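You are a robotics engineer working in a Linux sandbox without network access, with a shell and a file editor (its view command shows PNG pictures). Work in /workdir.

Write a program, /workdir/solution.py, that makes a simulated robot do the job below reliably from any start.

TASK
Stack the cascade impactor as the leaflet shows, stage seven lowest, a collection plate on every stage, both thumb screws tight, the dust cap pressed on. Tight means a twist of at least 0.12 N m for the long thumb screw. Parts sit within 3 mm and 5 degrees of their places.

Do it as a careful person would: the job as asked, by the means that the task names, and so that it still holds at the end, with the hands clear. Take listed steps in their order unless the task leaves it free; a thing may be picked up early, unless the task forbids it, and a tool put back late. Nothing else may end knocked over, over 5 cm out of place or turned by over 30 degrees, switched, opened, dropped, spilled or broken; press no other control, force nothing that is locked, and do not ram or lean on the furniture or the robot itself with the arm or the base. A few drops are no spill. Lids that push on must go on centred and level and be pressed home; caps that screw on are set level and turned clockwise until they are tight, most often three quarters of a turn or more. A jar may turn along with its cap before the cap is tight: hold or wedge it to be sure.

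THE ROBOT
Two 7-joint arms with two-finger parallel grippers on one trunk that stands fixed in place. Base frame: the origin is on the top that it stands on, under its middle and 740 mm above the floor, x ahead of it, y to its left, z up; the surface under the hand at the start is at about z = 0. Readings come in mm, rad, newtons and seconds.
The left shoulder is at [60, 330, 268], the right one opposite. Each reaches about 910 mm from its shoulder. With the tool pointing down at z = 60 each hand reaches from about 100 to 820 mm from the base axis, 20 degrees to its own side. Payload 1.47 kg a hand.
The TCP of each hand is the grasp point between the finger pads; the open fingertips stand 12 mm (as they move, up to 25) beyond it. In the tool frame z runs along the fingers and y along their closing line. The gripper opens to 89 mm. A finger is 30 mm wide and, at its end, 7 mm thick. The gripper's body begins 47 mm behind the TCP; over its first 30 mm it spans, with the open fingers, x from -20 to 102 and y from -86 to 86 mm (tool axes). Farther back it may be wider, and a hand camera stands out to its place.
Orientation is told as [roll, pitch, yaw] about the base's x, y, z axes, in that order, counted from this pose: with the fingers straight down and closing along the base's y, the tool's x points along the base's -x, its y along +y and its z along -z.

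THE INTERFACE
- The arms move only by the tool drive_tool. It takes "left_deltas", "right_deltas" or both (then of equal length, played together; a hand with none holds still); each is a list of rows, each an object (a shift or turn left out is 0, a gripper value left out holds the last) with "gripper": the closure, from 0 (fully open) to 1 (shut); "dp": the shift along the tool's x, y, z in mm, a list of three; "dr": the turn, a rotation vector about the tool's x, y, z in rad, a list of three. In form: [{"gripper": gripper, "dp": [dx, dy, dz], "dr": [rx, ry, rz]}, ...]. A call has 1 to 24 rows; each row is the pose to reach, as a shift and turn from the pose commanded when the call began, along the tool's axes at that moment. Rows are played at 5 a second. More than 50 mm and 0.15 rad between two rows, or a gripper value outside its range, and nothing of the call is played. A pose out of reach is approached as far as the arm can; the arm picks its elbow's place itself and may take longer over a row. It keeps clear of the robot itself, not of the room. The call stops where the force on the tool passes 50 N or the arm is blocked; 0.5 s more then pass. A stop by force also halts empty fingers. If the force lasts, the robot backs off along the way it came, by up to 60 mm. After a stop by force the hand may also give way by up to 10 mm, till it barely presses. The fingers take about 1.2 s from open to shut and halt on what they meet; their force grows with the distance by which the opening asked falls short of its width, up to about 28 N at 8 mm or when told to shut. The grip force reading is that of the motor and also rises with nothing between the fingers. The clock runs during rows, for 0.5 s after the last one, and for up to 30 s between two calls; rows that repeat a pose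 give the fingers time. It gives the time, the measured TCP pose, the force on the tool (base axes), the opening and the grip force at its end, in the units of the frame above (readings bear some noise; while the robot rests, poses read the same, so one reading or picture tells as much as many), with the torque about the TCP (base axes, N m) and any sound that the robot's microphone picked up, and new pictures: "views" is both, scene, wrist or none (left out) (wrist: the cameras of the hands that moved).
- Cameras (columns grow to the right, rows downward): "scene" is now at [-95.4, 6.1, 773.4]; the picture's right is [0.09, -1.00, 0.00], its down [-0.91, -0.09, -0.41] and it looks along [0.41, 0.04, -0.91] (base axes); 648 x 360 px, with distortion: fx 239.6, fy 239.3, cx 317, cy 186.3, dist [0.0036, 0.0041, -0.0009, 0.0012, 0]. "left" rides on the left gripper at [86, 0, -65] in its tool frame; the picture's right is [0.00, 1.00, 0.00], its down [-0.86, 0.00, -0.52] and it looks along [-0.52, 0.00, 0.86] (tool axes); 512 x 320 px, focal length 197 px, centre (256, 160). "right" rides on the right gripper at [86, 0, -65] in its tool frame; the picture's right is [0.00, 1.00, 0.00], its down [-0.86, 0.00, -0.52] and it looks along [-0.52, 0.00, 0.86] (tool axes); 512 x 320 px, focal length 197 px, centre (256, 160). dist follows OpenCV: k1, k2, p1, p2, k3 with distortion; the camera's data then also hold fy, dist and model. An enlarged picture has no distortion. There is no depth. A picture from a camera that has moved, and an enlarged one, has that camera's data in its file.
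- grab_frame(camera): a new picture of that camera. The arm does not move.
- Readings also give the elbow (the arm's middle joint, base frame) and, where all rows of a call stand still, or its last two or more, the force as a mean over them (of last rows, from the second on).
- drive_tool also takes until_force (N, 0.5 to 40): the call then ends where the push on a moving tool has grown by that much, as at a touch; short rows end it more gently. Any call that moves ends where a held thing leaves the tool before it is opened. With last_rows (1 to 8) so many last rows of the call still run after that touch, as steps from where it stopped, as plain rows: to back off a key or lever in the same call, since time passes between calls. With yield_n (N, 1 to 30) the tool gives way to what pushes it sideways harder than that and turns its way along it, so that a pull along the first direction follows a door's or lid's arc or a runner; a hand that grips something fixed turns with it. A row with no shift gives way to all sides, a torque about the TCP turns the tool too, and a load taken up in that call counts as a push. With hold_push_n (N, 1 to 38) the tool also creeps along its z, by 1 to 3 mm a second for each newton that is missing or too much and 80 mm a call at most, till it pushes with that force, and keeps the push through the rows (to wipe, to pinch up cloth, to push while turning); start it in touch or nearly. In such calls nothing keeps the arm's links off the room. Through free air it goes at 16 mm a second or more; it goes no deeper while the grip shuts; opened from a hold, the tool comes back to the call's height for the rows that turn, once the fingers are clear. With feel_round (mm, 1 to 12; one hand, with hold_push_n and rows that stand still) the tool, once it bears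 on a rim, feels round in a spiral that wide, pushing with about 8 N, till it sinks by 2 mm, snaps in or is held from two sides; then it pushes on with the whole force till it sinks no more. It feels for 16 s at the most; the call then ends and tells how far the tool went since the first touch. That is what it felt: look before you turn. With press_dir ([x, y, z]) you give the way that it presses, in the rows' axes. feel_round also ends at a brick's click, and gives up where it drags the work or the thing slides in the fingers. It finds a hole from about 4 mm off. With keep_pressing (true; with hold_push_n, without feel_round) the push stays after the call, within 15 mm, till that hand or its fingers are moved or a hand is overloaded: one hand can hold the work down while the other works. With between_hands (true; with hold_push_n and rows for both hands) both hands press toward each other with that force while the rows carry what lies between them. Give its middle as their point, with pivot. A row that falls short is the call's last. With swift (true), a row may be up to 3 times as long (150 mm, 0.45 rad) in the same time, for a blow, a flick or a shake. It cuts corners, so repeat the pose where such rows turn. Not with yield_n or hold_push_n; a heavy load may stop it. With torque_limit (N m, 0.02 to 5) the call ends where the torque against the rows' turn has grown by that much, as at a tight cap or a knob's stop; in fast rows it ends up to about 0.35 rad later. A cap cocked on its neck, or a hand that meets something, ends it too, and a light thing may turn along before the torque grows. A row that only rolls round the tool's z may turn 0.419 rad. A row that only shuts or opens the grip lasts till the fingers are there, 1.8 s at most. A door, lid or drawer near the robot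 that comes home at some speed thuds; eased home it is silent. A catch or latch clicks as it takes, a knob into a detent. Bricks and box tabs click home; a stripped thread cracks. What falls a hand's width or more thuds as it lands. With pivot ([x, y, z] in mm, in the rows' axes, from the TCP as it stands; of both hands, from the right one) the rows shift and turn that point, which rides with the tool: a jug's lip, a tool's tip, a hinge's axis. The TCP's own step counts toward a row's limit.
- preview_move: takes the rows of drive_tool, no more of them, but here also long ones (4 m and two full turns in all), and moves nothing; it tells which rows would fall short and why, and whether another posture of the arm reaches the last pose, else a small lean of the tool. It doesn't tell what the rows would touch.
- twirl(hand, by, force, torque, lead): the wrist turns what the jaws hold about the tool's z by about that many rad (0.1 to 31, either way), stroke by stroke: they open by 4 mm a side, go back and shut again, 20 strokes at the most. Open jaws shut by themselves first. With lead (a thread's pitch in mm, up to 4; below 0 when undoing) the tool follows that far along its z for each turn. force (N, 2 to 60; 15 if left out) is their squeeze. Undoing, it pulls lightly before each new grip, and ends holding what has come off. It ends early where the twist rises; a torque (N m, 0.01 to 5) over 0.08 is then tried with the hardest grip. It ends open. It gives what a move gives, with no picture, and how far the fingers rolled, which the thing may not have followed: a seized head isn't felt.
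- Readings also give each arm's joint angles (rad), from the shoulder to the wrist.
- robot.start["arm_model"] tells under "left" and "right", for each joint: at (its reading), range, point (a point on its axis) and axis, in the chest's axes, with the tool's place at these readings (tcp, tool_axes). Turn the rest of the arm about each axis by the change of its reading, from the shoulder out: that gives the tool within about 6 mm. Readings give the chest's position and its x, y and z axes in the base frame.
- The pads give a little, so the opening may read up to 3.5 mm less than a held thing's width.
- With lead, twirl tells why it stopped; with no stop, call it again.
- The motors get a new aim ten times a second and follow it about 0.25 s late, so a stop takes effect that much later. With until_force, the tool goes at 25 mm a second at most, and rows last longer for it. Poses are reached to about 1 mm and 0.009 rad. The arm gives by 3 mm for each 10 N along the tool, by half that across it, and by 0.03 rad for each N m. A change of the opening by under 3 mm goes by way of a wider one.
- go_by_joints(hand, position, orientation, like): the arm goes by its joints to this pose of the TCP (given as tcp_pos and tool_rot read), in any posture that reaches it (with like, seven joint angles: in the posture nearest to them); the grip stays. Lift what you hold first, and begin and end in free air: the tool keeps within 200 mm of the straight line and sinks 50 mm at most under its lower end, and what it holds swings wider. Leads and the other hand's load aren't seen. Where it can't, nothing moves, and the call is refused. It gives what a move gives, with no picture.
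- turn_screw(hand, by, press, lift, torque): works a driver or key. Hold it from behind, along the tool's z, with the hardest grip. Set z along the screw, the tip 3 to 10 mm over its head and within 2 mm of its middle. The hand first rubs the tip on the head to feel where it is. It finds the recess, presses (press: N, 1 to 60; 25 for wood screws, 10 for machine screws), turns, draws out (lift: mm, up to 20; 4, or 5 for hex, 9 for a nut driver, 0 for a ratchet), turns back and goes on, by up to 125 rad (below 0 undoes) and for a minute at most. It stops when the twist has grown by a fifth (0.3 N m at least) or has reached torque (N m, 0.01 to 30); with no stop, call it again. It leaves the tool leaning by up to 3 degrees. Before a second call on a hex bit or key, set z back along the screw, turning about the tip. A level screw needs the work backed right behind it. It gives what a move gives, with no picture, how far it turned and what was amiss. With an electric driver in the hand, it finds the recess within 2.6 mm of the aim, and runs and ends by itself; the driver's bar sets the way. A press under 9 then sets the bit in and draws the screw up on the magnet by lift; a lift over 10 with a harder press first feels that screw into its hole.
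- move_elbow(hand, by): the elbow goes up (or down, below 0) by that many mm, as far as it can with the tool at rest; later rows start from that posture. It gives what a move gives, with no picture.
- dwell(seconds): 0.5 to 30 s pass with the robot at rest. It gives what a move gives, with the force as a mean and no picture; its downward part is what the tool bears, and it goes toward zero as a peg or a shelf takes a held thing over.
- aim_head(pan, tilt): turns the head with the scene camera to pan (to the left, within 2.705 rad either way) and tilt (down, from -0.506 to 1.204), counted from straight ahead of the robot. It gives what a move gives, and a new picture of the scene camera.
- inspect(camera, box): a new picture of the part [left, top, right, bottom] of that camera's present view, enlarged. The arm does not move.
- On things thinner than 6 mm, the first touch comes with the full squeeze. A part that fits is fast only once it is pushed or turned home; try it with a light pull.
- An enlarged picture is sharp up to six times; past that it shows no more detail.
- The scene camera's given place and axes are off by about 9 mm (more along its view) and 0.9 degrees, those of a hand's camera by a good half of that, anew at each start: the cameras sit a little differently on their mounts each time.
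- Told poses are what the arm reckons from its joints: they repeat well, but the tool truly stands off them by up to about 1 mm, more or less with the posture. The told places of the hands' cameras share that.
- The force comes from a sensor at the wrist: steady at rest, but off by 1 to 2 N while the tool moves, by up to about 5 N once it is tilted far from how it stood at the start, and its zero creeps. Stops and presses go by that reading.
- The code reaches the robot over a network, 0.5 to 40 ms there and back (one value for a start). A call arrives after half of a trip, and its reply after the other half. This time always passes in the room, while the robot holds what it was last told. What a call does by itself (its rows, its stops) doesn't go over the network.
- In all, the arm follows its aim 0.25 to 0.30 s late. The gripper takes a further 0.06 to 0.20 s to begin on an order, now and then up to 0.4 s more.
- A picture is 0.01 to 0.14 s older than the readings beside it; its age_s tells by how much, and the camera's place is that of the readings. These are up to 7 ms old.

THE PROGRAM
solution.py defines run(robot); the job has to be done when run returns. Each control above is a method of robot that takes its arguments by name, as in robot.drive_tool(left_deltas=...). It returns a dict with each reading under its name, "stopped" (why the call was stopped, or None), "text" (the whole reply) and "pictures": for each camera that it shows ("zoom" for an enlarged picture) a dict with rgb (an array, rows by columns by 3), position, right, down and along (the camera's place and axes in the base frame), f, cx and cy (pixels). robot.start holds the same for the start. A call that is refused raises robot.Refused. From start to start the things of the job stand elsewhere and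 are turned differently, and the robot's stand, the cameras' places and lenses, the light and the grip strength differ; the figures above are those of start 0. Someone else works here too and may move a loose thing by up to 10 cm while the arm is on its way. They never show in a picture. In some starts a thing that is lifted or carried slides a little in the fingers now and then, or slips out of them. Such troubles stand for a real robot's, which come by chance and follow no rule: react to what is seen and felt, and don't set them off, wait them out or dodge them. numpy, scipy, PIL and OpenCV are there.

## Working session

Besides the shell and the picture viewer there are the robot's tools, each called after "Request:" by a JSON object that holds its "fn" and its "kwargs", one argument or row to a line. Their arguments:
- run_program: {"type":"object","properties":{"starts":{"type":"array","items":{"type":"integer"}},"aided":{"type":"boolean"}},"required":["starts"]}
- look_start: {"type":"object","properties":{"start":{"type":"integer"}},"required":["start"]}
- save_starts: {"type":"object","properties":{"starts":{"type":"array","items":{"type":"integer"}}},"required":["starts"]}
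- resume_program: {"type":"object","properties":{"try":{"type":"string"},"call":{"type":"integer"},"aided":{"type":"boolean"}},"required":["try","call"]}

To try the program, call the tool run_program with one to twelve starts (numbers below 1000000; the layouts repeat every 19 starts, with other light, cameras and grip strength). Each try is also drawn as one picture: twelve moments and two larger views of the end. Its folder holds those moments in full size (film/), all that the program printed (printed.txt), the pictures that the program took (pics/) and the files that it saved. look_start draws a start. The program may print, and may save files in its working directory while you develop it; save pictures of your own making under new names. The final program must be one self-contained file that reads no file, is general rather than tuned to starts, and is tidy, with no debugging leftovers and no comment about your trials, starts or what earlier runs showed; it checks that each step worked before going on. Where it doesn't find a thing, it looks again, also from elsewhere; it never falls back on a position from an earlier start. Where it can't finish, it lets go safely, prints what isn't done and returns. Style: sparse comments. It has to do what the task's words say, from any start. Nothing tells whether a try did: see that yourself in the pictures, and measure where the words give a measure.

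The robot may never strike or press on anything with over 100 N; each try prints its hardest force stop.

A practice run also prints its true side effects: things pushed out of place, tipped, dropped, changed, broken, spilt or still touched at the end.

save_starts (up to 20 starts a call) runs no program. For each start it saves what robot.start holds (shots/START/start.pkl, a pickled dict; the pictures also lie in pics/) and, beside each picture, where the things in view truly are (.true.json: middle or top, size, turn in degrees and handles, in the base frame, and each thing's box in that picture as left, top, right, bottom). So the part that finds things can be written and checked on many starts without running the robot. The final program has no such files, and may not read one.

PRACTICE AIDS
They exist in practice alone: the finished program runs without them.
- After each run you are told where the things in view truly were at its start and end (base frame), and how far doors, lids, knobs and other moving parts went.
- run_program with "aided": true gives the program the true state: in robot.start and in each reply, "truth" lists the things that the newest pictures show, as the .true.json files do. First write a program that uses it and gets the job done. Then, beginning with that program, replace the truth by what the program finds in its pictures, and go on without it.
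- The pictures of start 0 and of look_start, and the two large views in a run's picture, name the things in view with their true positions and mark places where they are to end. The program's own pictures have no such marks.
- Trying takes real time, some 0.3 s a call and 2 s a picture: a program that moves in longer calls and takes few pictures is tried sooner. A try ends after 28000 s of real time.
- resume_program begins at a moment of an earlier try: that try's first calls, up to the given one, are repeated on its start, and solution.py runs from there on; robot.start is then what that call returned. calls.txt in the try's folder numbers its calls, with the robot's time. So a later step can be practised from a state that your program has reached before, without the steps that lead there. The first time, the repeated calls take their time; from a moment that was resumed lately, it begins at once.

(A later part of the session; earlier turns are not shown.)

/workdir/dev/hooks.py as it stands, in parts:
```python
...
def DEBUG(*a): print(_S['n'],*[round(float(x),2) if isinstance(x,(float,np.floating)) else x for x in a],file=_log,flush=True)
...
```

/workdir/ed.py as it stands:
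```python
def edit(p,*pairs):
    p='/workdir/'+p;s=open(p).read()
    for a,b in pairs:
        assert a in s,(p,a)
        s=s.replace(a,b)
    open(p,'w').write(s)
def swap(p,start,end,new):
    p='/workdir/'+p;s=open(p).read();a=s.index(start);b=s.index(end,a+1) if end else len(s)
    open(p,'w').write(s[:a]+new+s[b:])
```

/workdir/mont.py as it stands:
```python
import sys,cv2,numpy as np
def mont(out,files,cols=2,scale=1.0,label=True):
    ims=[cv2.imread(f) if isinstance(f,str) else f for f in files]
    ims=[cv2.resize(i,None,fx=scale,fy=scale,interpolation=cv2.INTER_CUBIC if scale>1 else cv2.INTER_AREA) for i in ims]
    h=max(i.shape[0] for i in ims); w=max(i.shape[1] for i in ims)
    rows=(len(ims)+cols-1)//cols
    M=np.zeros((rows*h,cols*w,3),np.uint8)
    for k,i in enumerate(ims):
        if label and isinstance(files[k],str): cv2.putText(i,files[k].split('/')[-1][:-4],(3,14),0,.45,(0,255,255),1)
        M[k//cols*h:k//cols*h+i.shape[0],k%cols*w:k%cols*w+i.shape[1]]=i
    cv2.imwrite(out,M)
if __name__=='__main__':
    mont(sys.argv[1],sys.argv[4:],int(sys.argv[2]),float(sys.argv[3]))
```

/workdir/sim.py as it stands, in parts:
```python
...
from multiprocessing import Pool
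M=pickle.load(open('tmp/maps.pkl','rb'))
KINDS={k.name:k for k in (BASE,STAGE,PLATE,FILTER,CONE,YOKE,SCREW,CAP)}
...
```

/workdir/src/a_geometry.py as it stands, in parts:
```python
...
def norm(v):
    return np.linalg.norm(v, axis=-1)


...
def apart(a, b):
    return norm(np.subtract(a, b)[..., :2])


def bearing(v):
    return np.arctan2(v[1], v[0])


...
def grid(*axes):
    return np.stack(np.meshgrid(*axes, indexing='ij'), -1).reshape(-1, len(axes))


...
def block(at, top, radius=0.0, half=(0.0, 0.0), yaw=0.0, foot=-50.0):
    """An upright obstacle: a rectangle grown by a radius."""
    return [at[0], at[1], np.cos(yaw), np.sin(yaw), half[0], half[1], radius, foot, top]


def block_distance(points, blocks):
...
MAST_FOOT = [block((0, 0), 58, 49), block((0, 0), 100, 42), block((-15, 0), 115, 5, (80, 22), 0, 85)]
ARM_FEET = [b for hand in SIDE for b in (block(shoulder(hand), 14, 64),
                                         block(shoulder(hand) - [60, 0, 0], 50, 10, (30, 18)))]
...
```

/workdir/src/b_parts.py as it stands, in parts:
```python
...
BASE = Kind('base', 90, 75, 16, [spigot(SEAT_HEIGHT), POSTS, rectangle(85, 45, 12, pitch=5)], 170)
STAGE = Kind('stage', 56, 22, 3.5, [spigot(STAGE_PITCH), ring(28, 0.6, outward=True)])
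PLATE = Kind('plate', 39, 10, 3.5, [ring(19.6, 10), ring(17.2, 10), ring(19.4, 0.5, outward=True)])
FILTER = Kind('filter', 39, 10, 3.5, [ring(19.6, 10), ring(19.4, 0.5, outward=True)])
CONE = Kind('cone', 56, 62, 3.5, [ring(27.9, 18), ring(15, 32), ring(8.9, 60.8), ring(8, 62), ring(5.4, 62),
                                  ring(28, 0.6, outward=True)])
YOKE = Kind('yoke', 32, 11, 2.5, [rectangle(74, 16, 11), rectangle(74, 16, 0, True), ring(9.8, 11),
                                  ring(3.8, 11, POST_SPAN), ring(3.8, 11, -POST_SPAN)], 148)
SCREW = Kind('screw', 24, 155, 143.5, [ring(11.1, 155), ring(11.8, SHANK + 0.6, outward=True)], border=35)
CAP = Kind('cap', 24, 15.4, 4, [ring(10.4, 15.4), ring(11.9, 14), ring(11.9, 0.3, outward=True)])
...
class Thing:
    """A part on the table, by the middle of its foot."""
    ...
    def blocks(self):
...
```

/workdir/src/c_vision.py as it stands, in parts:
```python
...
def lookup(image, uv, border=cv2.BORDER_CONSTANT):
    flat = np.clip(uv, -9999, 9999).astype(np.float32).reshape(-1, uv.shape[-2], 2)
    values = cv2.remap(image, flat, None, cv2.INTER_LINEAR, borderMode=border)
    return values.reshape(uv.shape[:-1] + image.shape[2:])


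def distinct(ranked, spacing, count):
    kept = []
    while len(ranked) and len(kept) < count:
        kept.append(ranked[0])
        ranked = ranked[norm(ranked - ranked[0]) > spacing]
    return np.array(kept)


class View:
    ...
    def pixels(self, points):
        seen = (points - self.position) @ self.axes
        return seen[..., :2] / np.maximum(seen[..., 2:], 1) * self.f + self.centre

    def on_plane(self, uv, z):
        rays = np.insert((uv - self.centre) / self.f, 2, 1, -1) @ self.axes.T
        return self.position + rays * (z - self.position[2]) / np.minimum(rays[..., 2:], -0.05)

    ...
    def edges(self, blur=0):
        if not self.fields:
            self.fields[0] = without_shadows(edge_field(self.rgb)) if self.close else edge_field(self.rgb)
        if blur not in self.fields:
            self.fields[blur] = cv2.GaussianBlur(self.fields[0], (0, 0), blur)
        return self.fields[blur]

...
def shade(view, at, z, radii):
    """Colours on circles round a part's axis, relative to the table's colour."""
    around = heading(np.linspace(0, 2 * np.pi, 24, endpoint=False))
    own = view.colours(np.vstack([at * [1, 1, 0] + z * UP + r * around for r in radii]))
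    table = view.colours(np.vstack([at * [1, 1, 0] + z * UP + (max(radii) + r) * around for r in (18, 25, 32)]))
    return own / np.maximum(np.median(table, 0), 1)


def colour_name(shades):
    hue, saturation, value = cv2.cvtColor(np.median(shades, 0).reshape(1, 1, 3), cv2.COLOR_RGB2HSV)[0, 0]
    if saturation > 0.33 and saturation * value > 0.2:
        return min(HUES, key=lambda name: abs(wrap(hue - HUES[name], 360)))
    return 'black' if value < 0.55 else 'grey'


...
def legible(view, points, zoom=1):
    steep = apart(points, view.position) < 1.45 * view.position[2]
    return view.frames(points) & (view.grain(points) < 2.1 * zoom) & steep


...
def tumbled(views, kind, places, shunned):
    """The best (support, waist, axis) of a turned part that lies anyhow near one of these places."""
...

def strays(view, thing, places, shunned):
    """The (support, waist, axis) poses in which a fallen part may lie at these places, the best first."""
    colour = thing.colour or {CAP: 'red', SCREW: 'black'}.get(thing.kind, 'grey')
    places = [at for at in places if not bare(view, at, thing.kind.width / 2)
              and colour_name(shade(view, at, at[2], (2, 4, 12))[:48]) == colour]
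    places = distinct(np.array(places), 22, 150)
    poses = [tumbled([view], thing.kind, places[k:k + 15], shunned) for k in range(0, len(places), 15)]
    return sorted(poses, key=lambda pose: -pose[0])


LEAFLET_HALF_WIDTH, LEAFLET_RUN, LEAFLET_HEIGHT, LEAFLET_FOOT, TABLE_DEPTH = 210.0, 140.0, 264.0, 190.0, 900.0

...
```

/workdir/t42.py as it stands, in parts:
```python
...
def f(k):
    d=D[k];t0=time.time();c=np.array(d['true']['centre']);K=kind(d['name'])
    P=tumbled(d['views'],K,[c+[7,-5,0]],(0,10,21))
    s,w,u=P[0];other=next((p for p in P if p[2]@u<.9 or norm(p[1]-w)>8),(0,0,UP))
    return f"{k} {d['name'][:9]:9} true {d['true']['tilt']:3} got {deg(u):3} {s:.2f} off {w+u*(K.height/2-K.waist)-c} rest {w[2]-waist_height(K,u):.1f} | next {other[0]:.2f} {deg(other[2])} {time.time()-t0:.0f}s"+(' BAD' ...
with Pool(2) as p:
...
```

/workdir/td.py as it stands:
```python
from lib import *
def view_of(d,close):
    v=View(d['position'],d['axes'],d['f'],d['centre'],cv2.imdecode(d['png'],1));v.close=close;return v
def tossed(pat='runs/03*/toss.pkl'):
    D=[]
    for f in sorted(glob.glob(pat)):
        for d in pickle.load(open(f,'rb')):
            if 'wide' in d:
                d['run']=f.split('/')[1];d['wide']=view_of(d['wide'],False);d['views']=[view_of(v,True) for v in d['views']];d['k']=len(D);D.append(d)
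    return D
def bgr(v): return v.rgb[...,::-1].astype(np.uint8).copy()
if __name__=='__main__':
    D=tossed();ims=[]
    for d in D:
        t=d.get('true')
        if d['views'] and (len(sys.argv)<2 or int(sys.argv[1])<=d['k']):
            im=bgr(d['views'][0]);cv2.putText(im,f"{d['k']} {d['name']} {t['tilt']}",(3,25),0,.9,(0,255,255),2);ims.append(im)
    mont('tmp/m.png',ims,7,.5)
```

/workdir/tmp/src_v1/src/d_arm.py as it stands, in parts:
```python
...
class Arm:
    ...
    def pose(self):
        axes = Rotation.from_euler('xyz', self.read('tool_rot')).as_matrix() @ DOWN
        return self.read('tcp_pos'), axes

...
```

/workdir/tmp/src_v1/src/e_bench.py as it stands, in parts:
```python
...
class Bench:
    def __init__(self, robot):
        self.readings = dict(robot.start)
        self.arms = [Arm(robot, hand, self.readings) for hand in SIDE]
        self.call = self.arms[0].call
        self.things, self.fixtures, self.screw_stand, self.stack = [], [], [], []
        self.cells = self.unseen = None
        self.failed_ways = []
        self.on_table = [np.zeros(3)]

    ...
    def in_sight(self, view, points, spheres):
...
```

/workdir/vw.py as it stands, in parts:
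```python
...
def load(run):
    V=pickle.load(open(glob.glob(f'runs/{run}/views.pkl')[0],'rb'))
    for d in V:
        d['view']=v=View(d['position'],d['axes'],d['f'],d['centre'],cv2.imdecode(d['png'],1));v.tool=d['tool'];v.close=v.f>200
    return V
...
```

```bash
cd /workdir && cat lib.py && cat ed.py && python3 - <<'E'
from td import *
D=tossed()
print(len(D))
d=D[3]
for t in d['truth']: print({k:t[k] for k in t if k not in('box','handles')})
print([ (d['k'],d['name'][:7],d.get('true',{}).get('tilt'),len(d['truth'])) for d in D])
E
```

```text
import glob,pickle,time,sys
for _f in sorted(glob.glob('/workdir/src/[a-z]_*.py')): exec(compile(open(_f).read(),_f,'exec'))
np.set_printoptions(precision=2,suppress=True,linewidth=150)
from mont import mont
def edit(p,*pairs):
    p='/workdir/'+p;s=open(p).read()
    for a,b in pairs:
        assert a in s,(p,a)
        s=s.replace(a,b)
    open(p,'w').write(s)
def swap(p,start,end,new):
    p='/workdir/'+p;s=open(p).read();a=s.index(start);b=s.index(end,a+1) if end else len(s)
    open(p,'w').write(s[:a]+new+s[b:])
65
{'name': 'impactor base', 'centre': [367.0, 368.0, 38.0], 'size': [170.0, 95.0, 75.0], 'yaw': 48.0, 'tilt': 0, 'foot_top_z': [0.0, 75.0]}
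{'name': 'backup filter', 'centre': [243.0, 59.0, 5.0], 'size': [39.0, 39.0, 10.0], 'yaw': 171.0, 'tilt': 0, 'foot_top_z': [0.0, 10.0]}
{'name': 'black jet stage', 'centre': [579.0, 322.0, 11.0], 'size': [56.0, 56.0, 22.0], 'yaw': 167.0, 'tilt': 0, 'foot_top_z': [0.0, 22.0]}
{'name': 'collection plate', 'centre': [394.0, 655.0, 16.0], 'size': [39.0, 39.0, 10.0], 'yaw': -153.0, 'tilt': 40, 'foot_top_z': [-6.0, 37.0]}
{'name': 'purple jet stage', 'centre': [341.0, 513.0, 11.0], 'size': [56.0, 56.0, 22.0], 'yaw': 13.0, 'tilt': 0, 'foot_top_z': [0.0, 22.0]}
{'name': 'collection plate', 'centre': [134.0, 229.0, 5.0], 'size': [39.0, 39.0, 10.0], 'yaw': -121.0, 'tilt': 0, 'foot_top_z': [0.0, 10.0]}
{'name': 'blue jet stage', 'centre': [378.0, 620.0, 11.0], 'size': [56.0, 56.0, 22.0], 'yaw': -7.0, 'tilt': 0, 'foot_top_z': [0.0, 22.0]}
{'name': 'collection plate', 'centre': [316.0, 70.0, 5.0], 'size': [39.0, 39.0, 10.0], 'yaw': 13.0, 'tilt': 0, 'foot_top_z': [0.0, 10.0]}
{'name': 'green jet stage', 'centre': [495.0, 286.0, 11.0], 'size': [56.0, 56.0, 22.0], 'yaw': -98.0, 'tilt': 0, 'foot_top_z': [0.0, 22.0]}
{'name': 'collection plate', 'centre': [488.0, 202.0, 5.0], 'size': [39.0, 39.0, 10.0], 'yaw': 42.0, 'tilt': 0, 'foot_top_z': [0.0, 10.0]}
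{'name': 'yellow jet stage', 'centre': [321.0, 520.0, 25.0], 'size': [56.0, 56.0, 22.0], 'yaw': -167.0, 'tilt': 34, 'foot_top_z': [-6.0, 55.0]}
{'name': 'collection plate', 'centre': [32.0, -127.0, 5.0], 'size': [39.0, 39.0, 10.0], 'yaw': 3.0, 'tilt': 0, 'foot_top_z': [0.0, 10.0]}
{'name': 'orange jet stage', 'centre': [622.0, 555.0, 11.0], 'size': [56.0, 56.0, 22.0], 'yaw': -21.0, 'tilt': 0, 'foot_top_z': [0.0, 22.0]}
{'name': 'collection plate', 'centre': [435.0, 115.0, 5.0], 'size': [39.0, 39.0, 10.0], 'yaw': 177.0, 'tilt': 0, 'foot_top_z': [0.0, 10.0]}
{'name': 'red jet stage', 'centre': [733.0, 387.0, 11.0], 'size': [56.0, 56.0, 22.0], 'yaw': -37.0, 'tilt': 0, 'foot_top_z': [0.0, 22.0]}
{'name': 'collection plate', 'centre': [113.0, -147.0, 5.0], 'size': [39.0, 39.0, 10.0], 'yaw': -61.0, 'tilt': 0, 'foot_top_z': [0.0, 10.0]}
[(0, 'cone', None, 16), (1, 'screw', None, 16), (2, 'purple ', 33, 16), (3, 'cone', None, 16), (4, 'screw', None, 16), (5, 'yellow ', 34, 16), (6, 'plate', 40, 16), (7, 'green s', 33, 16), (8, 'plate', 40, 16), (9, 'cone', 113, 16), (10, 'screw', None, 16), (11, 'orange ', 34, 16), (12, 'plate', 0, 16), (13, 'cone', None, 16), (14, 'screw', None, 16), (15, 'orange ', 30, 16), (16, 'cone', None, 16), (17, 'screw', None, 16), (18, 'red sta', 32, 16), (19, 'screw', None, 16), (20, 'red sta', 180, 16), (21, 'blue st', 180, 16), (22, 'plate', 0, 16), (23, 'plate', 0, 16), (24, 'cone', None, 16), (25, 'black s', 13, 16), (26, 'screw', None, 16), (27, 'blue st', 180, 16), (28, 'green s', 90, 16), (29, 'plate', 0, 16), (30, 'plate', 0, 16), (31, 'cone', None, 16), (32, 'cap', None, 16), (33, 'filter', 180, 16), (34, 'black s', 12, 16), (35, 'screw', None, 16), (36, 'yellow ', 180, 16), (37, 'blue st', 180, 16), (38, 'plate', 0, 16), (39, 'plate', 180, 16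), (40, 'cone', None, 16), (41, 'cap', None, 16), (42, 'filter', 0, 16), (43, 'black s', 11, 16), (44, 'screw', None, 16), (45, 'purple ', 180, 16), (46, 'blue st', 180, 16), (47, 'plate', 0, 16), (48, 'plate', 0, 16), (49, 'cone', None, 16), (50, 'cap', None, 16), (51, 'black s', 13, 16), (52, 'screw', None, 16), (53, 'green s', 180, 16), (54, 'blue st', 180, 16), (55, 'plate', 0, 16), (56, 'cone', None, 16), (57, 'cap', None, 16), (58, 'filter', 180, 16), (59, 'black s', 13, 16), (60, 'blue st', 180, 16), (61, 'green s', 180, 16), (62, 'plate', 0, 16), (63, 'plate', 0, 16), (64, 'cap', None, 16)]
```

```bash
cd /workdir && python3 - <<'E'
from ed import *
swap('src/c_vision.py','def strays(','LEAFLET_HALF_WIDTH, LEAFLET_RUN','''def strays(view, thing, in_the_open, shunned):
    """The (support, waist, axis) poses in which a fallen part may lie on the open table, the best first."""
    uv = grid(*[np.arange(0, n, 4) + 1.5 for n in view.size])
    ground = view.on_plane(uv, 0)
    shown = legible(view, ground)
    shown[shown] = in_the_open(ground[shown])
    mask = cv2.resize(shown.reshape(view.size // 4).T.astype(np.float32), tuple(view.size.tolist()))
    view.fields = {0: view.edges() * mask[..., None]}
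    # a part has edges that run in all directions
    strong = view.edges(1) * (norm(view.edges(1)) > 0.45)[..., None]
    spread = thing.kind.width / 3 * view.f / view.position[2]
    clutter = cv2.GaussianBlur(norm(strong), (0, 0), spread) - norm(cv2.GaussianBlur(strong, (0, 0), spread))
    clutter = lookup(clutter, uv[:, None])[:, 0]
    spots = distinct(view.on_plane(uv, thing.kind.width / 4)[np.argsort(-clutter)], 35, 8)
    around = grid([-18, 18], [-18, 18], [0])
    return sorted((tumbled([view], thing.kind, spot + around, shunned) for spot in spots), key=lambda pose: -pose[0])


''')
E
cat > t43.py <<'E'
from td import *
import lib
lib.DEBUG=lambda *a:0
from multiprocessing import Pool
D=tossed();M=pickle.load(open('tmp/maps.pkl','rb'))
KINDS={k.name:k for k in (BASE,STAGE,PLATE,FILTER,CONE,YOKE,SCREW,CAP)}
def kind(n): return KINDS.get(n.split()[-1])
def deg(u): return int(round(np.degrees(np.arccos(u[2]))))
def ctr(d): return np.array(d['true']['centre']) if 'true' in d else d['spot']
def known(d):
    c=ctr(d);B=[];sh=[];K=kind(d['name']);seen=set();same=[e for e in D if e['run']==d['run']]
    for e in same:
        for t in e['truth']:
            key=(t['name'],*np.round(np.array(t['centre'])/20));k=kind(t['name'])
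            if key in seen or not k or (k is K and norm(t['centre']-c)<5): continue
            seen.add(key)
            B+=Thing(k,np.array(t['centre'])*[1,1,0],np.radians(t['yaw'])).blocks() if t['tilt'] in(0,180) else [block(t['centre'],t['foot_top_z'][1]-6,k.width/2)]
            if k.width==K.width and t['tilt']==0: sh.append(t['centre'])
        if e is not d and 'true' not in e: B.append(block(e['spot'],50 if e['name']=='cone' else 24,40))
    T=M[int(d['run'].split('start')[1])%19][0];S=[]
    for k,at,yaw,col,s in T:
        if k=='yoke' or k=='cap' and not any(e['name']=='cap' for e in same): B+=Thing(KINDS[k],at,yaw).blocks()
        if k=='screw': S.append(at*[1,1,0]);B.append(block(at,163,12))
    B.append(block(np.mean(S,0),8,3,(60,35),bearing(S[1]-S[0])))
    return B+MAST_FOOT+ARM_FEET+d['fixtures'],sh
def f(k):
    d=D[k];t0=time.time();K=kind(d['name']);c=ctr(d);v=d['wide']
    b=Bench.__new__(Bench);b.fixtures=d['fixtures'];B,sh=known(d)
    def op(p):
        steps=p+(v.position-p)*(np.r_[0:80:12,110,135,155]/v.position[2])[:,None,None]
        return b.in_sight(v,p,d['screens'])&np.all([block_distance(s,B)>4 for s in steps],0)
    P=strays(v,Thing(K,c,0,d['name'].split()[0] if K is STAGE else None),op,sh)
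    im=bgr(v);im[norm(v.edges())==0]//=2
    for n,(s,w,u) in enumerate(P):
        p=v.pixels(w).astype(int);cv2.circle(im,tuple(p),3,(0,0,255),-1);cv2.putText(im,f'{n}:{s:.2f}',tuple(p+[14,0]),0,.8,(0,255,255) if n else (0,0,255),2)
    cv2.putText(im,f"{k} {d['name']}",(5,40),0,1.4,(0,255,0),3);cv2.imwrite(f'tmp/s{k}.png',im)
    return f"{k} {d['name'][:9]:9} {d.get('true',{}).get('tilt')} "+' '.join(f"[{s:.2f} {deg(u)} d{apart(w,c):.0f}]" for s,w,u in P[:4])+f" {time.time()-t0:.0f}s"
if __name__=='__main__':
  with Pool(2) as p:
    for r in p.imap(f,[int(x) for x in sys.argv[1:]] or [d['k'] for d in D]): print(r)
E
OMP_NUM_THREADS=1 python3 t43.py
```

```text
multiprocessing.pool.RemoteTraceback: 
"""
Traceback (most recent call last):
  File "/workdir/t43.py", line 32, in f
    P=strays(v,Thing(K,c,0,d['name'].split()[0] if K is STAGE else None),op,sh)
  File "/workdir/src/c_vision.py", line 331, in strays
    clutter = lookup(clutter, uv[:, None])[:, 0]
              ~~~~~~^^^^^^^^^^^^^^^^^^^^^^
  File "/workdir/src/c_vision.py", line 22, in lookup
    values = cv2.remap(image, flat, None, cv2.INTER_LINEAR, borderMode=border)
cv2.error: OpenCV(4.12.0) /io/opencv/modules/imgproc/src/imgwarp.cpp:1713: error: (-215:Assertion failed) dst.cols < SHRT_MAX && dst.rows < SHRT_MAX && src.cols < SHRT_MAX && src.rows < SHRT_MAX in function 'remap'

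"""

The above exception was the direct cause of the following exception:

Traceback (most recent call last):
  File "/workdir/t43.py", line 40, in <module>
    for r in p.imap(f,[int(x) for x in sys.argv[1:]] or [d['k'] for d in D]): print(r)
             ~~~~~~^^^^^^^^^^^^^^^^^^^^^^^^^^^^^^^^^^^^^^^^^^^^^^^^^^^^^^^^^
cv2.error: OpenCV(4.12.0) /io/opencv/modules/imgproc/src/imgwarp.cpp:1713: error: (-215:Assertion failed) dst.cols < SHRT_MAX && dst.rows < SHRT_MAX && src.cols < SHRT_MAX && src.rows < SHRT_MAX in function 'remap'
```

```bash
cd /workdir && python3 - <<'E'
from ed import *
edit('src/c_vision.py',("""    clutter = lookup(clutter, uv[:, None])[:, 0]
""",""),("[np.argsort(-clutter)], 35, 8)","[np.argsort(-clutter[2::4, 2::4].T, None)], 35, 8)"))
E
OMP_NUM_THREADS=1 python3 t43.py
```

```text
0 cone      None [0.52 43 d291] [0.33 25 d155] [0.33 122 d17] [0.32 122 d18] 12s
1 screw     None [0.66 72 d27] [0.64 74 d27] [0.56 63 d178] [0.52 73 d131] 10s
2 purple st 33 [0.33 39 d1] [0.33 38 d1] [0.31 47 d277] [0.21 37 d210] 13s
3 cone      None [0.48 47 d292] [0.41 112 d12] [0.40 112 d12] [0.39 115 d12] 13s
4 screw     None [0.53 73 d27] [0.45 69 d109] [0.44 83 d41] [0.41 62 d280] 10s
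5 yellow st 34 [0.46 47 d331] [0.46 47 d329] [0.45 47 d327] [0.38 47 d357] 14s
6 plate     40 [0.60 80 d175] [0.57 90 d267] [0.56 90 d313] [0.39 68 d33] 8s
7 green sta 33 [0.53 66 d101] [0.45 64 d291] [0.32 38 d1] [0.32 37 d1] 13s
8 plate     40 [0.67 51 d226] [0.62 105 d304] [0.53 63 d265] [0.48 73 d49] 7s
9 cone      113 [0.44 114 d19] [0.44 114 d19] [0.44 114 d19] [0.44 114 d19] 12s
10 screw     None [0.68 73 d12] [0.64 71 d13] [0.57 83 d157] [0.57 65 d22] 11s
11 orange st 34 [0.50 50 d285] [0.40 65 d112] [0.34 34 d177] [0.33 33 d173] 12s
12 plate     0 [0.55 91 d317] [0.54 119 d326] [0.54 90 d327] [0.53 137 d363] 8s
13 cone      None [0.40 59 d264] [0.34 117 d29] [0.34 115 d33] [0.34 115 d33] 11s
14 screw     None [0.70 75 d35] [0.65 72 d27] [0.42 72 d207] [0.41 77 d296] 9s
15 orange st 30 [0.44 29 d1] [0.44 29 d1] [0.33 51 d162] [0.33 51 d162] 11s
16 cone      None [0.36 121 d11] [0.35 117 d14] [0.35 117 d14] [0.34 59 d101] 14s
17 screw     None [0.58 71 d25] [0.57 74 d25] [0.42 68 d85] [0.40 62 d155] 10s
18 red stage 32 [0.55 42 d271] [0.45 81 d189] [0.44 81 d186] [0.40 14 d5] 12s
19 screw     None [0.54 82 d17] [0.46 65 d123] [0.42 69 d30] [0.42 69 d260] 9s
20 red stage 180 [0.65 178 d1] [0.64 180 d1] [0.64 16 d2] [0.63 19 d1] 11s
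21 blue stag 180 [0.66 20 d5] [0.65 16 d2] [0.65 16 d2] [0.65 15 d3] 11s
22 plate     0 [0.65 10 d2] [0.62 9 d1] [0.60 10 d1] [0.59 9 d1] 8s
23 plate     0 [0.63 43 d242] [0.56 14 d3] [0.55 14 d2] [0.55 14 d2] 8s
24 cone      None [0.37 112 d27] [0.37 112 d27] [0.36 111 d27] [0.36 112 d26] 11s
25 black sta 13 [0.46 88 d81] [0.45 92 d98] [0.41 90 d266] [0.38 21 d1] 11s
26 screw     None [0.72 86 d15] [0.47 79 d67] [0.44 82 d190] [0.43 68 d168] 10s
27 blue stag 180 [0.62 19 d6] [0.61 28 d7] [0.61 28 d7] [0.61 27 d7] 12s
28 green sta 90 [0.48 63 d375] [0.48 63 d376] [0.40 105 d43] [0.37 105 d56] 12s
29 plate     0 [0.58 89 d107] [0.58 89 d108] [0.52 89 d101] [0.51 16 d1] 8s
30 plate     0 [0.50 61 d241] [0.49 61 d240] [0.49 15 d1] [0.49 14 d1] 7s
31 cone      None [0.26 59 d229] [0.26 59 d229] [0.24 64 d144] [0.23 65 d147] 12s
32 cap       None [0.73 4 d20] [0.56 59 d343] [0.54 61 d270] [0.48 50 d292] 8s
33 filter    180 [0.58 5 d1] [0.36 61 d196] [0.31 72 d121] [0.29 37 d210] 5s
34 black sta 12 [0.38 14 d6] [0.36 16 d6] [0.29 117 d211] [0.28 46 d249] 12s
35 screw     None [0.65 93 d33] [0.63 91 d21] [0.62 89 d21] [0.32 63 d263] 9s
36 yellow st 180 [0.77 14 d1] [0.76 15 d1] [0.71 9 d1] [0.64 15 d0] 11s
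37 blue stag 180 [0.71 11 d1] [0.70 10 d1] [0.64 169 d1] [0.64 174 d1] 11s
38 plate     0 [0.59 8 d0] [0.58 10 d0] [0.51 55 d313] [0.47 84 d208] 6s
39 plate     180 [0.54 24 d4] [0.54 20 d3] [0.53 24 d5] [0.47 78 d171] 6s
40 cone      None [0.35 111 d12] [0.34 109 d13] [0.33 109 d13] [0.33 109 d13] 10s
41 cap       None [0.69 42 d349] [0.69 42 d346] [0.69 42 d348] [0.61 42 d299] 7s
42 filter    0 [0.56 26 d2] [0.55 2 d2] [0.55 3 d2] [0.54 2 d2] 4s
43 black sta 11 [0.53 43 d333] [0.40 77 d73] [0.34 16 d9] [0.34 16 d9] 9s
44 screw     None [0.35 67 d92] [0.34 88 d26] [0.32 66 d232] [0.29 69 d322] 8s
45 purple st 180 [0.64 17 d1] [0.60 17 d2] [0.60 12 d3] [0.60 18 d2] 9s
46 blue stag 180 [0.58 179 d1] [0.58 179 d1] [0.58 179 d1] [0.58 179 d1] 10s
47 plate     0 [0.63 39 d385] [0.57 11 d0] [0.47 13 d6] [0.45 83 d100] 6s
48 plate     0 [0.52 75 d101] [0.52 2 d1] [0.51 17 d3] [0.50 105 d93] 6s
49 cone      None [0.48 60 d344] [0.46 60 d347] [0.33 113 d21] [0.30 114 d22] 10s
50 cap       None [0.77 3 d15] [0.53 90 d279] [0.49 117 d240] [0.45 63 d240] 6s
51 black sta 13 [0.40 7 d12] [0.40 9 d12] [0.35 73 d140] [0.26 51 d291] 10s
52 screw     None [0.67 71 d14] [0.39 83 d101] [0.35 86 d445] [0.33 73 d117] 8s
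53 green sta 180 [0.60 12 d3] [0.60 17 d2] [0.59 9 d3] [0.59 10 d3] 9s
54 blue stag 180 [0.68 15 d2] [0.66 17 d1] [0.66 17 d4] [0.65 20 d4] 10s
55 plate     0 [0.65 9 d1] [0.54 27 d0] [0.50 27 d1] [0.45 87 d108] 6s
56 cone      None [0.41 18 d33] [0.40 18 d36] [0.40 22 d34] [0.40 18 d36] 10s
57 cap       None [0.74 171 d23] [0.53 90 d353] [0.43 55 d290] [0.43 61 d273] 6s
58 filter    180 [0.55 2 d2] [0.55 2 d2] [0.53 15 d0] [0.39 90 d358] 4s
59 black sta 13 [0.39 17 d1] [0.39 16 d1] [0.24 47 d351] [0.24 43 d349] 10s
60 blue stag 180 [0.60 179 d1] [0.60 179 d1] [0.60 179 d1] [0.57 30 d7] 11s
61 green sta 180 [0.53 39 d5] [0.52 40 d6] [0.41 63 d82] [0.31 84 d66] 11s
62 plate     0 [0.59 61 d303] [0.54 13 d1] [0.54 59 d98] [0.54 13 d1] 7s
63 plate     0 [0.63 11 d1] [0.54 108 d245] [0.49 166 d1] [0.49 10 d9] 6s
64 cap       None [0.73 165 d29] [0.42 90 d306] [0.41 40 d344] [0.39 39 d201] 5s
```

```bash
cd /workdir && python3 -c "
from lib import *
mont('tmp/m.png',[cv2.imread(f'tmp/s{k}.png') for k in (0,5,6,7,8,11,25,28,31)],3,.55)"
```

```text
(no output)
```

View /workdir/tmp/m.png

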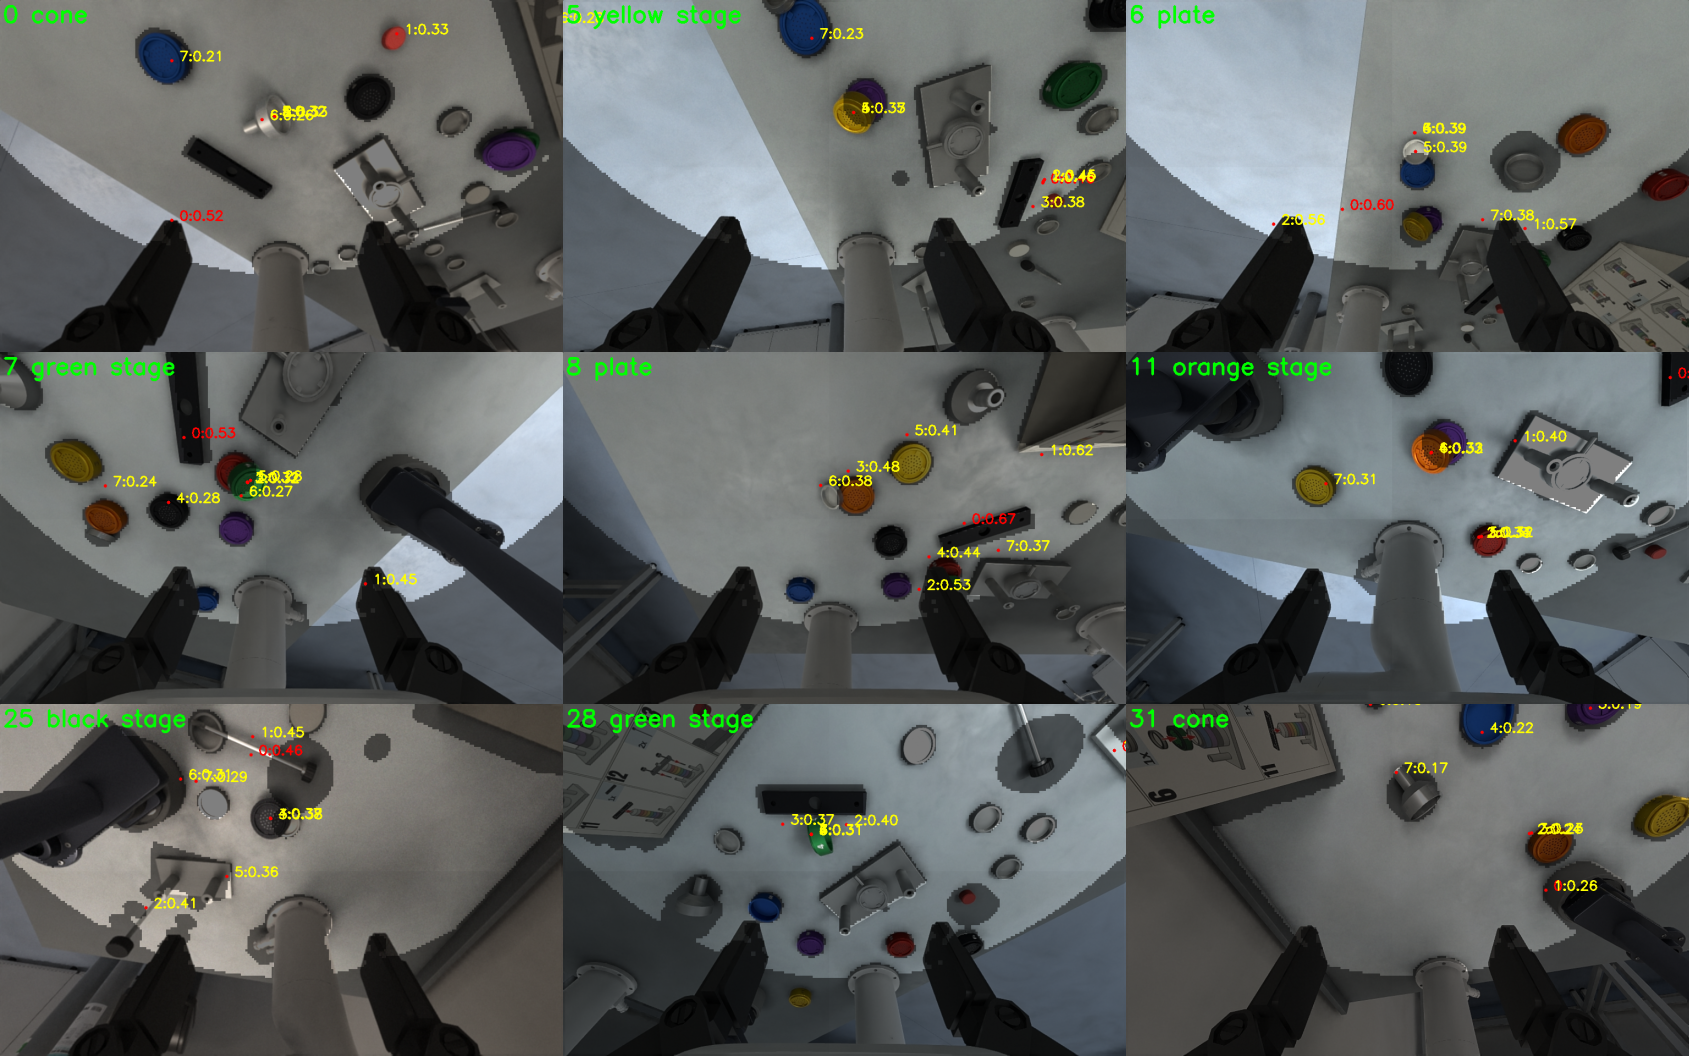

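```bash
cd /workdir && python3 - <<'E'
from ed import *
swap('src/c_vision.py','def strays(','LEAFLET_HALF_WIDTH, LEAFLET_RUN','''def strays(view, thing, in_the_open):
    """Where something of a fallen part's size and colour lies on the open table, the likeliest place first."""
    uv = grid(*[np.arange(0, n, 4) + 1.5 for n in view.size])
    ground, spots = view.on_plane(uv, 0), view.on_plane(uv, thing.kind.width / 3)
    shown = legible(view, ground)
    shown[shown] = in_the_open(ground[shown])
    mask = cv2.resize(shown.reshape(view.size // 4).T.astype(np.float32), tuple(view.size.tolist()))
    strong = view.edges(1) * (mask * (norm(view.edges(1)) > 0.45))[..., None]
    # unlike a shadow or the table's rim, a part has edges that run in all directions
    spread = thing.kind.width / 3 * view.f / view.position[2]
    clutter = cv2.GaussianBlur(norm(strong), (0, 0), spread) - norm(cv2.GaussianBlur(strong, (0, 0), spread))
    clutter = clutter[2::4, 2::4].T.ravel() * shown * spread
    likely = np.argsort(-clutter / (apart(spots, thing.at) + 200))[:1000]
    colour = thing.colour or {CAP: 'red', SCREW: 'black'}.get(thing.kind, 'grey')
    DEBUG(globals().update(CL=lambda p: clutter[norm(spots - p).argmin()]))
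    return distinct(np.array([at for at in spots[likely[clutter[likely] > 0.05]]
                              if colour_name(shade(view, at, at[2], (2, 4, 12))[:48]) == colour]), 45, 3)


''')
edit('t43.py',("in_sight(v,p,d['screens'])","in_sight(v,p,d['screens']+[0,0,0,3])"),("B)>4","B)>8"),("Thing(K,c,0,","Thing(K,c+[60,40,0],0,"),(",op,sh)",",op)"),
("for n,(s,w,u) in enumerate(P):\n","for n,w in enumerate(P):\n        s=lib.CL(w)\n"),("[{s:.2f} {deg(u)} d{apart(w,c):.0f}]\" for s,w,u in","[{lib.CL(w):.2f} d{apart(w,c):.0f}]\" for w in"))
E
OMP_NUM_THREADS=1 python3 t43.py | paste - - | column -t -s$'\t'
```

```text
bash: column: command not found
```

```bash
cd /workdir && OMP_NUM_THREADS=1 python3 t43.py | paste - -
```

```text
0 cone      None [3.18 d28] [1.54 d139] [0.93 d73] 1s	1 screw     None [1.05 d24] 1s
2 purple st 33 [0.56 d27] [0.37 d23] 1s	3 cone      None [1.53 d38] [0.85 d27] [0.59 d31] 1s
4 screw     None [1.30 d24] 0s	5 yellow st 34 [0.56 d16] 1s
6 plate     40 [0.97 d14] [0.23 d186] [0.08 d39] 1s	7 green sta 33 [1.15 d21] 1s
8 plate     40 [1.67 d16] [0.91 d199] [0.57 d77] 1s	9 cone      113 [1.76 d28] [0.94 d32] [0.85 d88] 1s
10 screw     None [0.70 d24] 1s	11 orange st 34 [0.97 d25] [0.48 d25] 1s
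12 plate     0 [1.60 d11] [0.42 d38] [0.24 d38] 1s	13 cone      None [3.16 d45] [1.14 d51] [1.03 d36] 1s
14 screw     None [0.86 d27] 1s	15 orange st 30 [1.22 d15] 1s
16 cone      None [2.04 d16] [1.54 d39] [1.53 d54] 1s	17 screw     None [0.76 d29] [0.59 d297] 1s
18 red stage 32 [1.22 d18] 1s	19 screw     None [1.24 d26] 1s
20 red stage 180 [3.80 d5] 1s	21 blue stag 180 [3.63 d13] 1s
22 plate     0 [1.76 d15] [1.21 d217] [0.85 d364] 1s	23 plate     0 [2.16 d7] [0.91 d165] [0.54 d39] 1s
24 cone      None [3.08 d36] [0.83 d51] [0.51 d47] 1s	25 black sta 13 [0.55 d13] 1s
26 screw     None [0.80 d20] 1s	27 blue stag 180 [3.05 d23] [2.40 d23] 1s
28 green sta 90 [2.36 d17] 1s	29 plate     0 [2.13 d9] [2.03 d122] [2.10 d115] 1s
30 plate     0 [1.74 d17] [0.41 d28] [0.50 d250] 1s	31 cone      None [0.79 d94] [0.79 d192] [0.54 d196] 1s
32 cap       None [1.33 d22] [0.17 d274] 1s	33 filter    180 [0.93 d11] [1.20 d143] [0.30 d110] 1s
34 black sta 12 [1.06 d18] 1s	35 screw     None [1.04 d22] 0s
36 yellow st 180 [3.43 d14] 1s	37 blue stag 180 [2.85 d5] 1s
38 plate     0 [1.48 d9] [0.48 d194] [0.45 d191] 1s	39 plate     180 [1.00 d13] [0.25 d102] [0.19 d32] 1s
40 cone      None [1.41 d21] [0.97 d45] [0.67 d64] 1s	41 cap       None [1.28 d32] 1s
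42 filter    0 [1.19 d9] [0.20 d44] [0.23 d128] 1s	43 black sta 11 [1.02 d22] [0.92 d335] 1s
44 screw     None [0.83 d31] 1s	45 purple st 180 [2.71 d11] 1s
46 blue stag 180 [2.45 d23] [2.14 d24] 1s	47 plate     0 [1.65 d17] [1.08 d112] [0.51 d107] 1s
48 plate     0 [1.66 d20] [0.91 d107] [0.66 d25] 1s	49 cone      None [2.95 d24] [0.46 d94] [0.41 d70] 1s
50 cap       None [1.36 d11] 1s	51 black sta 13 [1.79 d29] [0.29 d29] 1s
52 screw     None [1.32 d21] 1s	53 green sta 180 [3.59 d22] [1.23 d26] 1s
54 blue stag 180 [4.30 d15] 1s	55 plate     0 [1.81 d15] [1.65 d436] [0.54 d31] 1s
56 cone      None [2.88 d35] [2.18 d58] [1.65 d51] 1s	57 cap       None [1.99 d19] 1s
58 filter    180 [1.33 d15] [0.31 d128] [0.41 d113] 1s	59 black sta 13 [1.85 d301] [0.79 d13] 1s
60 blue stag 180 [3.86 d13] 1s	61 green sta 180 [3.25 d19] [1.24 d28] 1s
62 plate     0 [1.05 d13] [0.43 d34] [0.39 d113] 1s	63 plate     0 [1.29 d16] [0.23 d30] [0.39 d221] 1s
64 cap       None [1.58 d27] 1s	
```

```bash
cd /workdir && grep -h -B3 "DROPPED" runs/0[23]*/debug.txt | grep "DROPPED\|^[0-9]* grip\|^[0-9]* over" | cut -c1-110 | awk '{printf "%s\n",$0}' | grep -B1 DROPPED | grep -v "^--" | cut -c1-100; head -c 600 runs/030_start217/calls.txt; grep -n "left the tool" runs/030*/calls.txt | head
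```

```text
345 grip True 55.1 27.5 [-0.7 -0.5  0.4] [-0.11  0.37 -0.01]
346 DROPPED drive_tool left the orange stage has slipped out [581.3 280.3  91.9]
359 grip True 56.0 26.7 [ 0.9 -0.7  0.9] [ 0.15 -0.26  0.59]
360 DROPPED drive_tool right the yellow stage has slipped out [ 91.4 146.5 140.7]
507 grip True 55.7 27.1 [-0.3 -0.5 -0.3] [0.52 0.09 0.09]
508 DROPPED drive_tool left the green stage has slipped out [360.3 183.9 140.9]
862 grip True 31.9 27.7 [-1.2 -0.4  1.3] [ 0.28 -0.16  0.27]
863 DROPPED drive_tool left the yoke has slipped out [375.2 496.3  78.1]
130 grip True 56.0 27.5 [ 0.4  0.1 -0.2] [-0.21 -0.34 -0.21]
131 DROPPED drive_tool right the black stage has slipped out [401.1 248.8 140. ]
474 grip True 55.5 27.1 [ 0.2  0.4 -0.6] [-0.44 -0.27 -0.01]
475 DROPPED drive_tool right the green stage has slipped out [360.6 183.5  87.1]
270 grip True 55.6 27.2 [0.  0.2 0. ] [ 0.27 -0.09  0.39]
271 DROPPED drive_tool left the purple stage has slipped out [247.3 529.7  99.7]
425 grip True 55.5 22.5 [ 0.2 -0.9  0.2] [0.08 0.02 0.13]
426 DROPPED drive_tool left the yellow stage has slipped out [ 12.  478.3 108.9]
325 grip True 38.7 23.3 [-0.3 -0.1  0.2] [-0.36 -0.23  0.11]
327 DROPPED go_by_joints right the plate has slipped out [224.1 320.5 211.9]
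746 grip True 32.0 23.9 [-0.3  0.5 -0.2] [-0.21  0.23 -0.35]
747 DROPPED drive_tool left the yoke has slipped out [351.4 385.4 110. ]
777 grip True 32.0 23.7 [-0.5  0.7  1.2] [0.51 0.13 0.25]
778 DROPPED drive_tool left the yoke has slipped out [349.5 386.7 135.8]
167 grip True 39.2 28.2 [ 0.3 -0.3  0.4] [-0.2   0.04  0.14]
168 DROPPED drive_tool right the plate has slipped out [ 371.8 -181.   146.6]
181 grip True 56.0 27.8 [-0.4 -0.3  0.1] [ 0.48  0.63 -0.37]
182 DROPPED drive_tool left the cone has slipped out [527.5 154.3 106.8]
67 grip True 55.9 27.3 [0.1 0.1 0.5] [-0.08 -0.35  0.13]
68 DROPPED drive_tool right the blue stage has slipped out [184.9 120.8 135.5]
65 grip True 23.6 25.9 [0.1 0.  0.3] [-0.13  0.03 -0.82]
66 DROPPED drive_tool left the screw has slipped out [ 92.  -50.9 239.5]
215 DROPPED drive_tool right the filter has slipped out [124.5 213.3  55.9]
232 grip True 56.0 25.7 [-0.2 -0.2 -0.1] [ 0.17  0.18 -0.01]
233 DROPPED drive_tool left the black stage has slipped out [467.4 532.9 116.9]
1 1.4 s go_by_joints
2 5.2 s go_by_joints
3 8.1 s go_by_joints
4 11.8 s go_by_joints
5 13.2 s aim_head
6 13.2 s inspect
7 13.3 s inspect
8 13.3 s inspect
9 13.4 s inspect
10 13.5 s inspect
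11 13.5 s inspect
12 13.6 s inspect
13 13.6 s inspect
14 13.7 s inspect
15 24.2 s go_by_joints
16 24.2 s grab_frame
17 24.2 s inspect
18 24.2 s inspect
19 24.3 s inspect
20 24.3 s inspect
21 31.6 s go_by_joints
22 31.6 s preview_move
23 31.6 s inspect
24 32.8 s go_by_joints
25 32.8 s inspect
26 35.6 s go_by_joints
27 35.6 s preview_move
28 35.6 s inspect
29 36.8 s go_by_joints
30 36.8 s inspect
31 39.5 s go_
```

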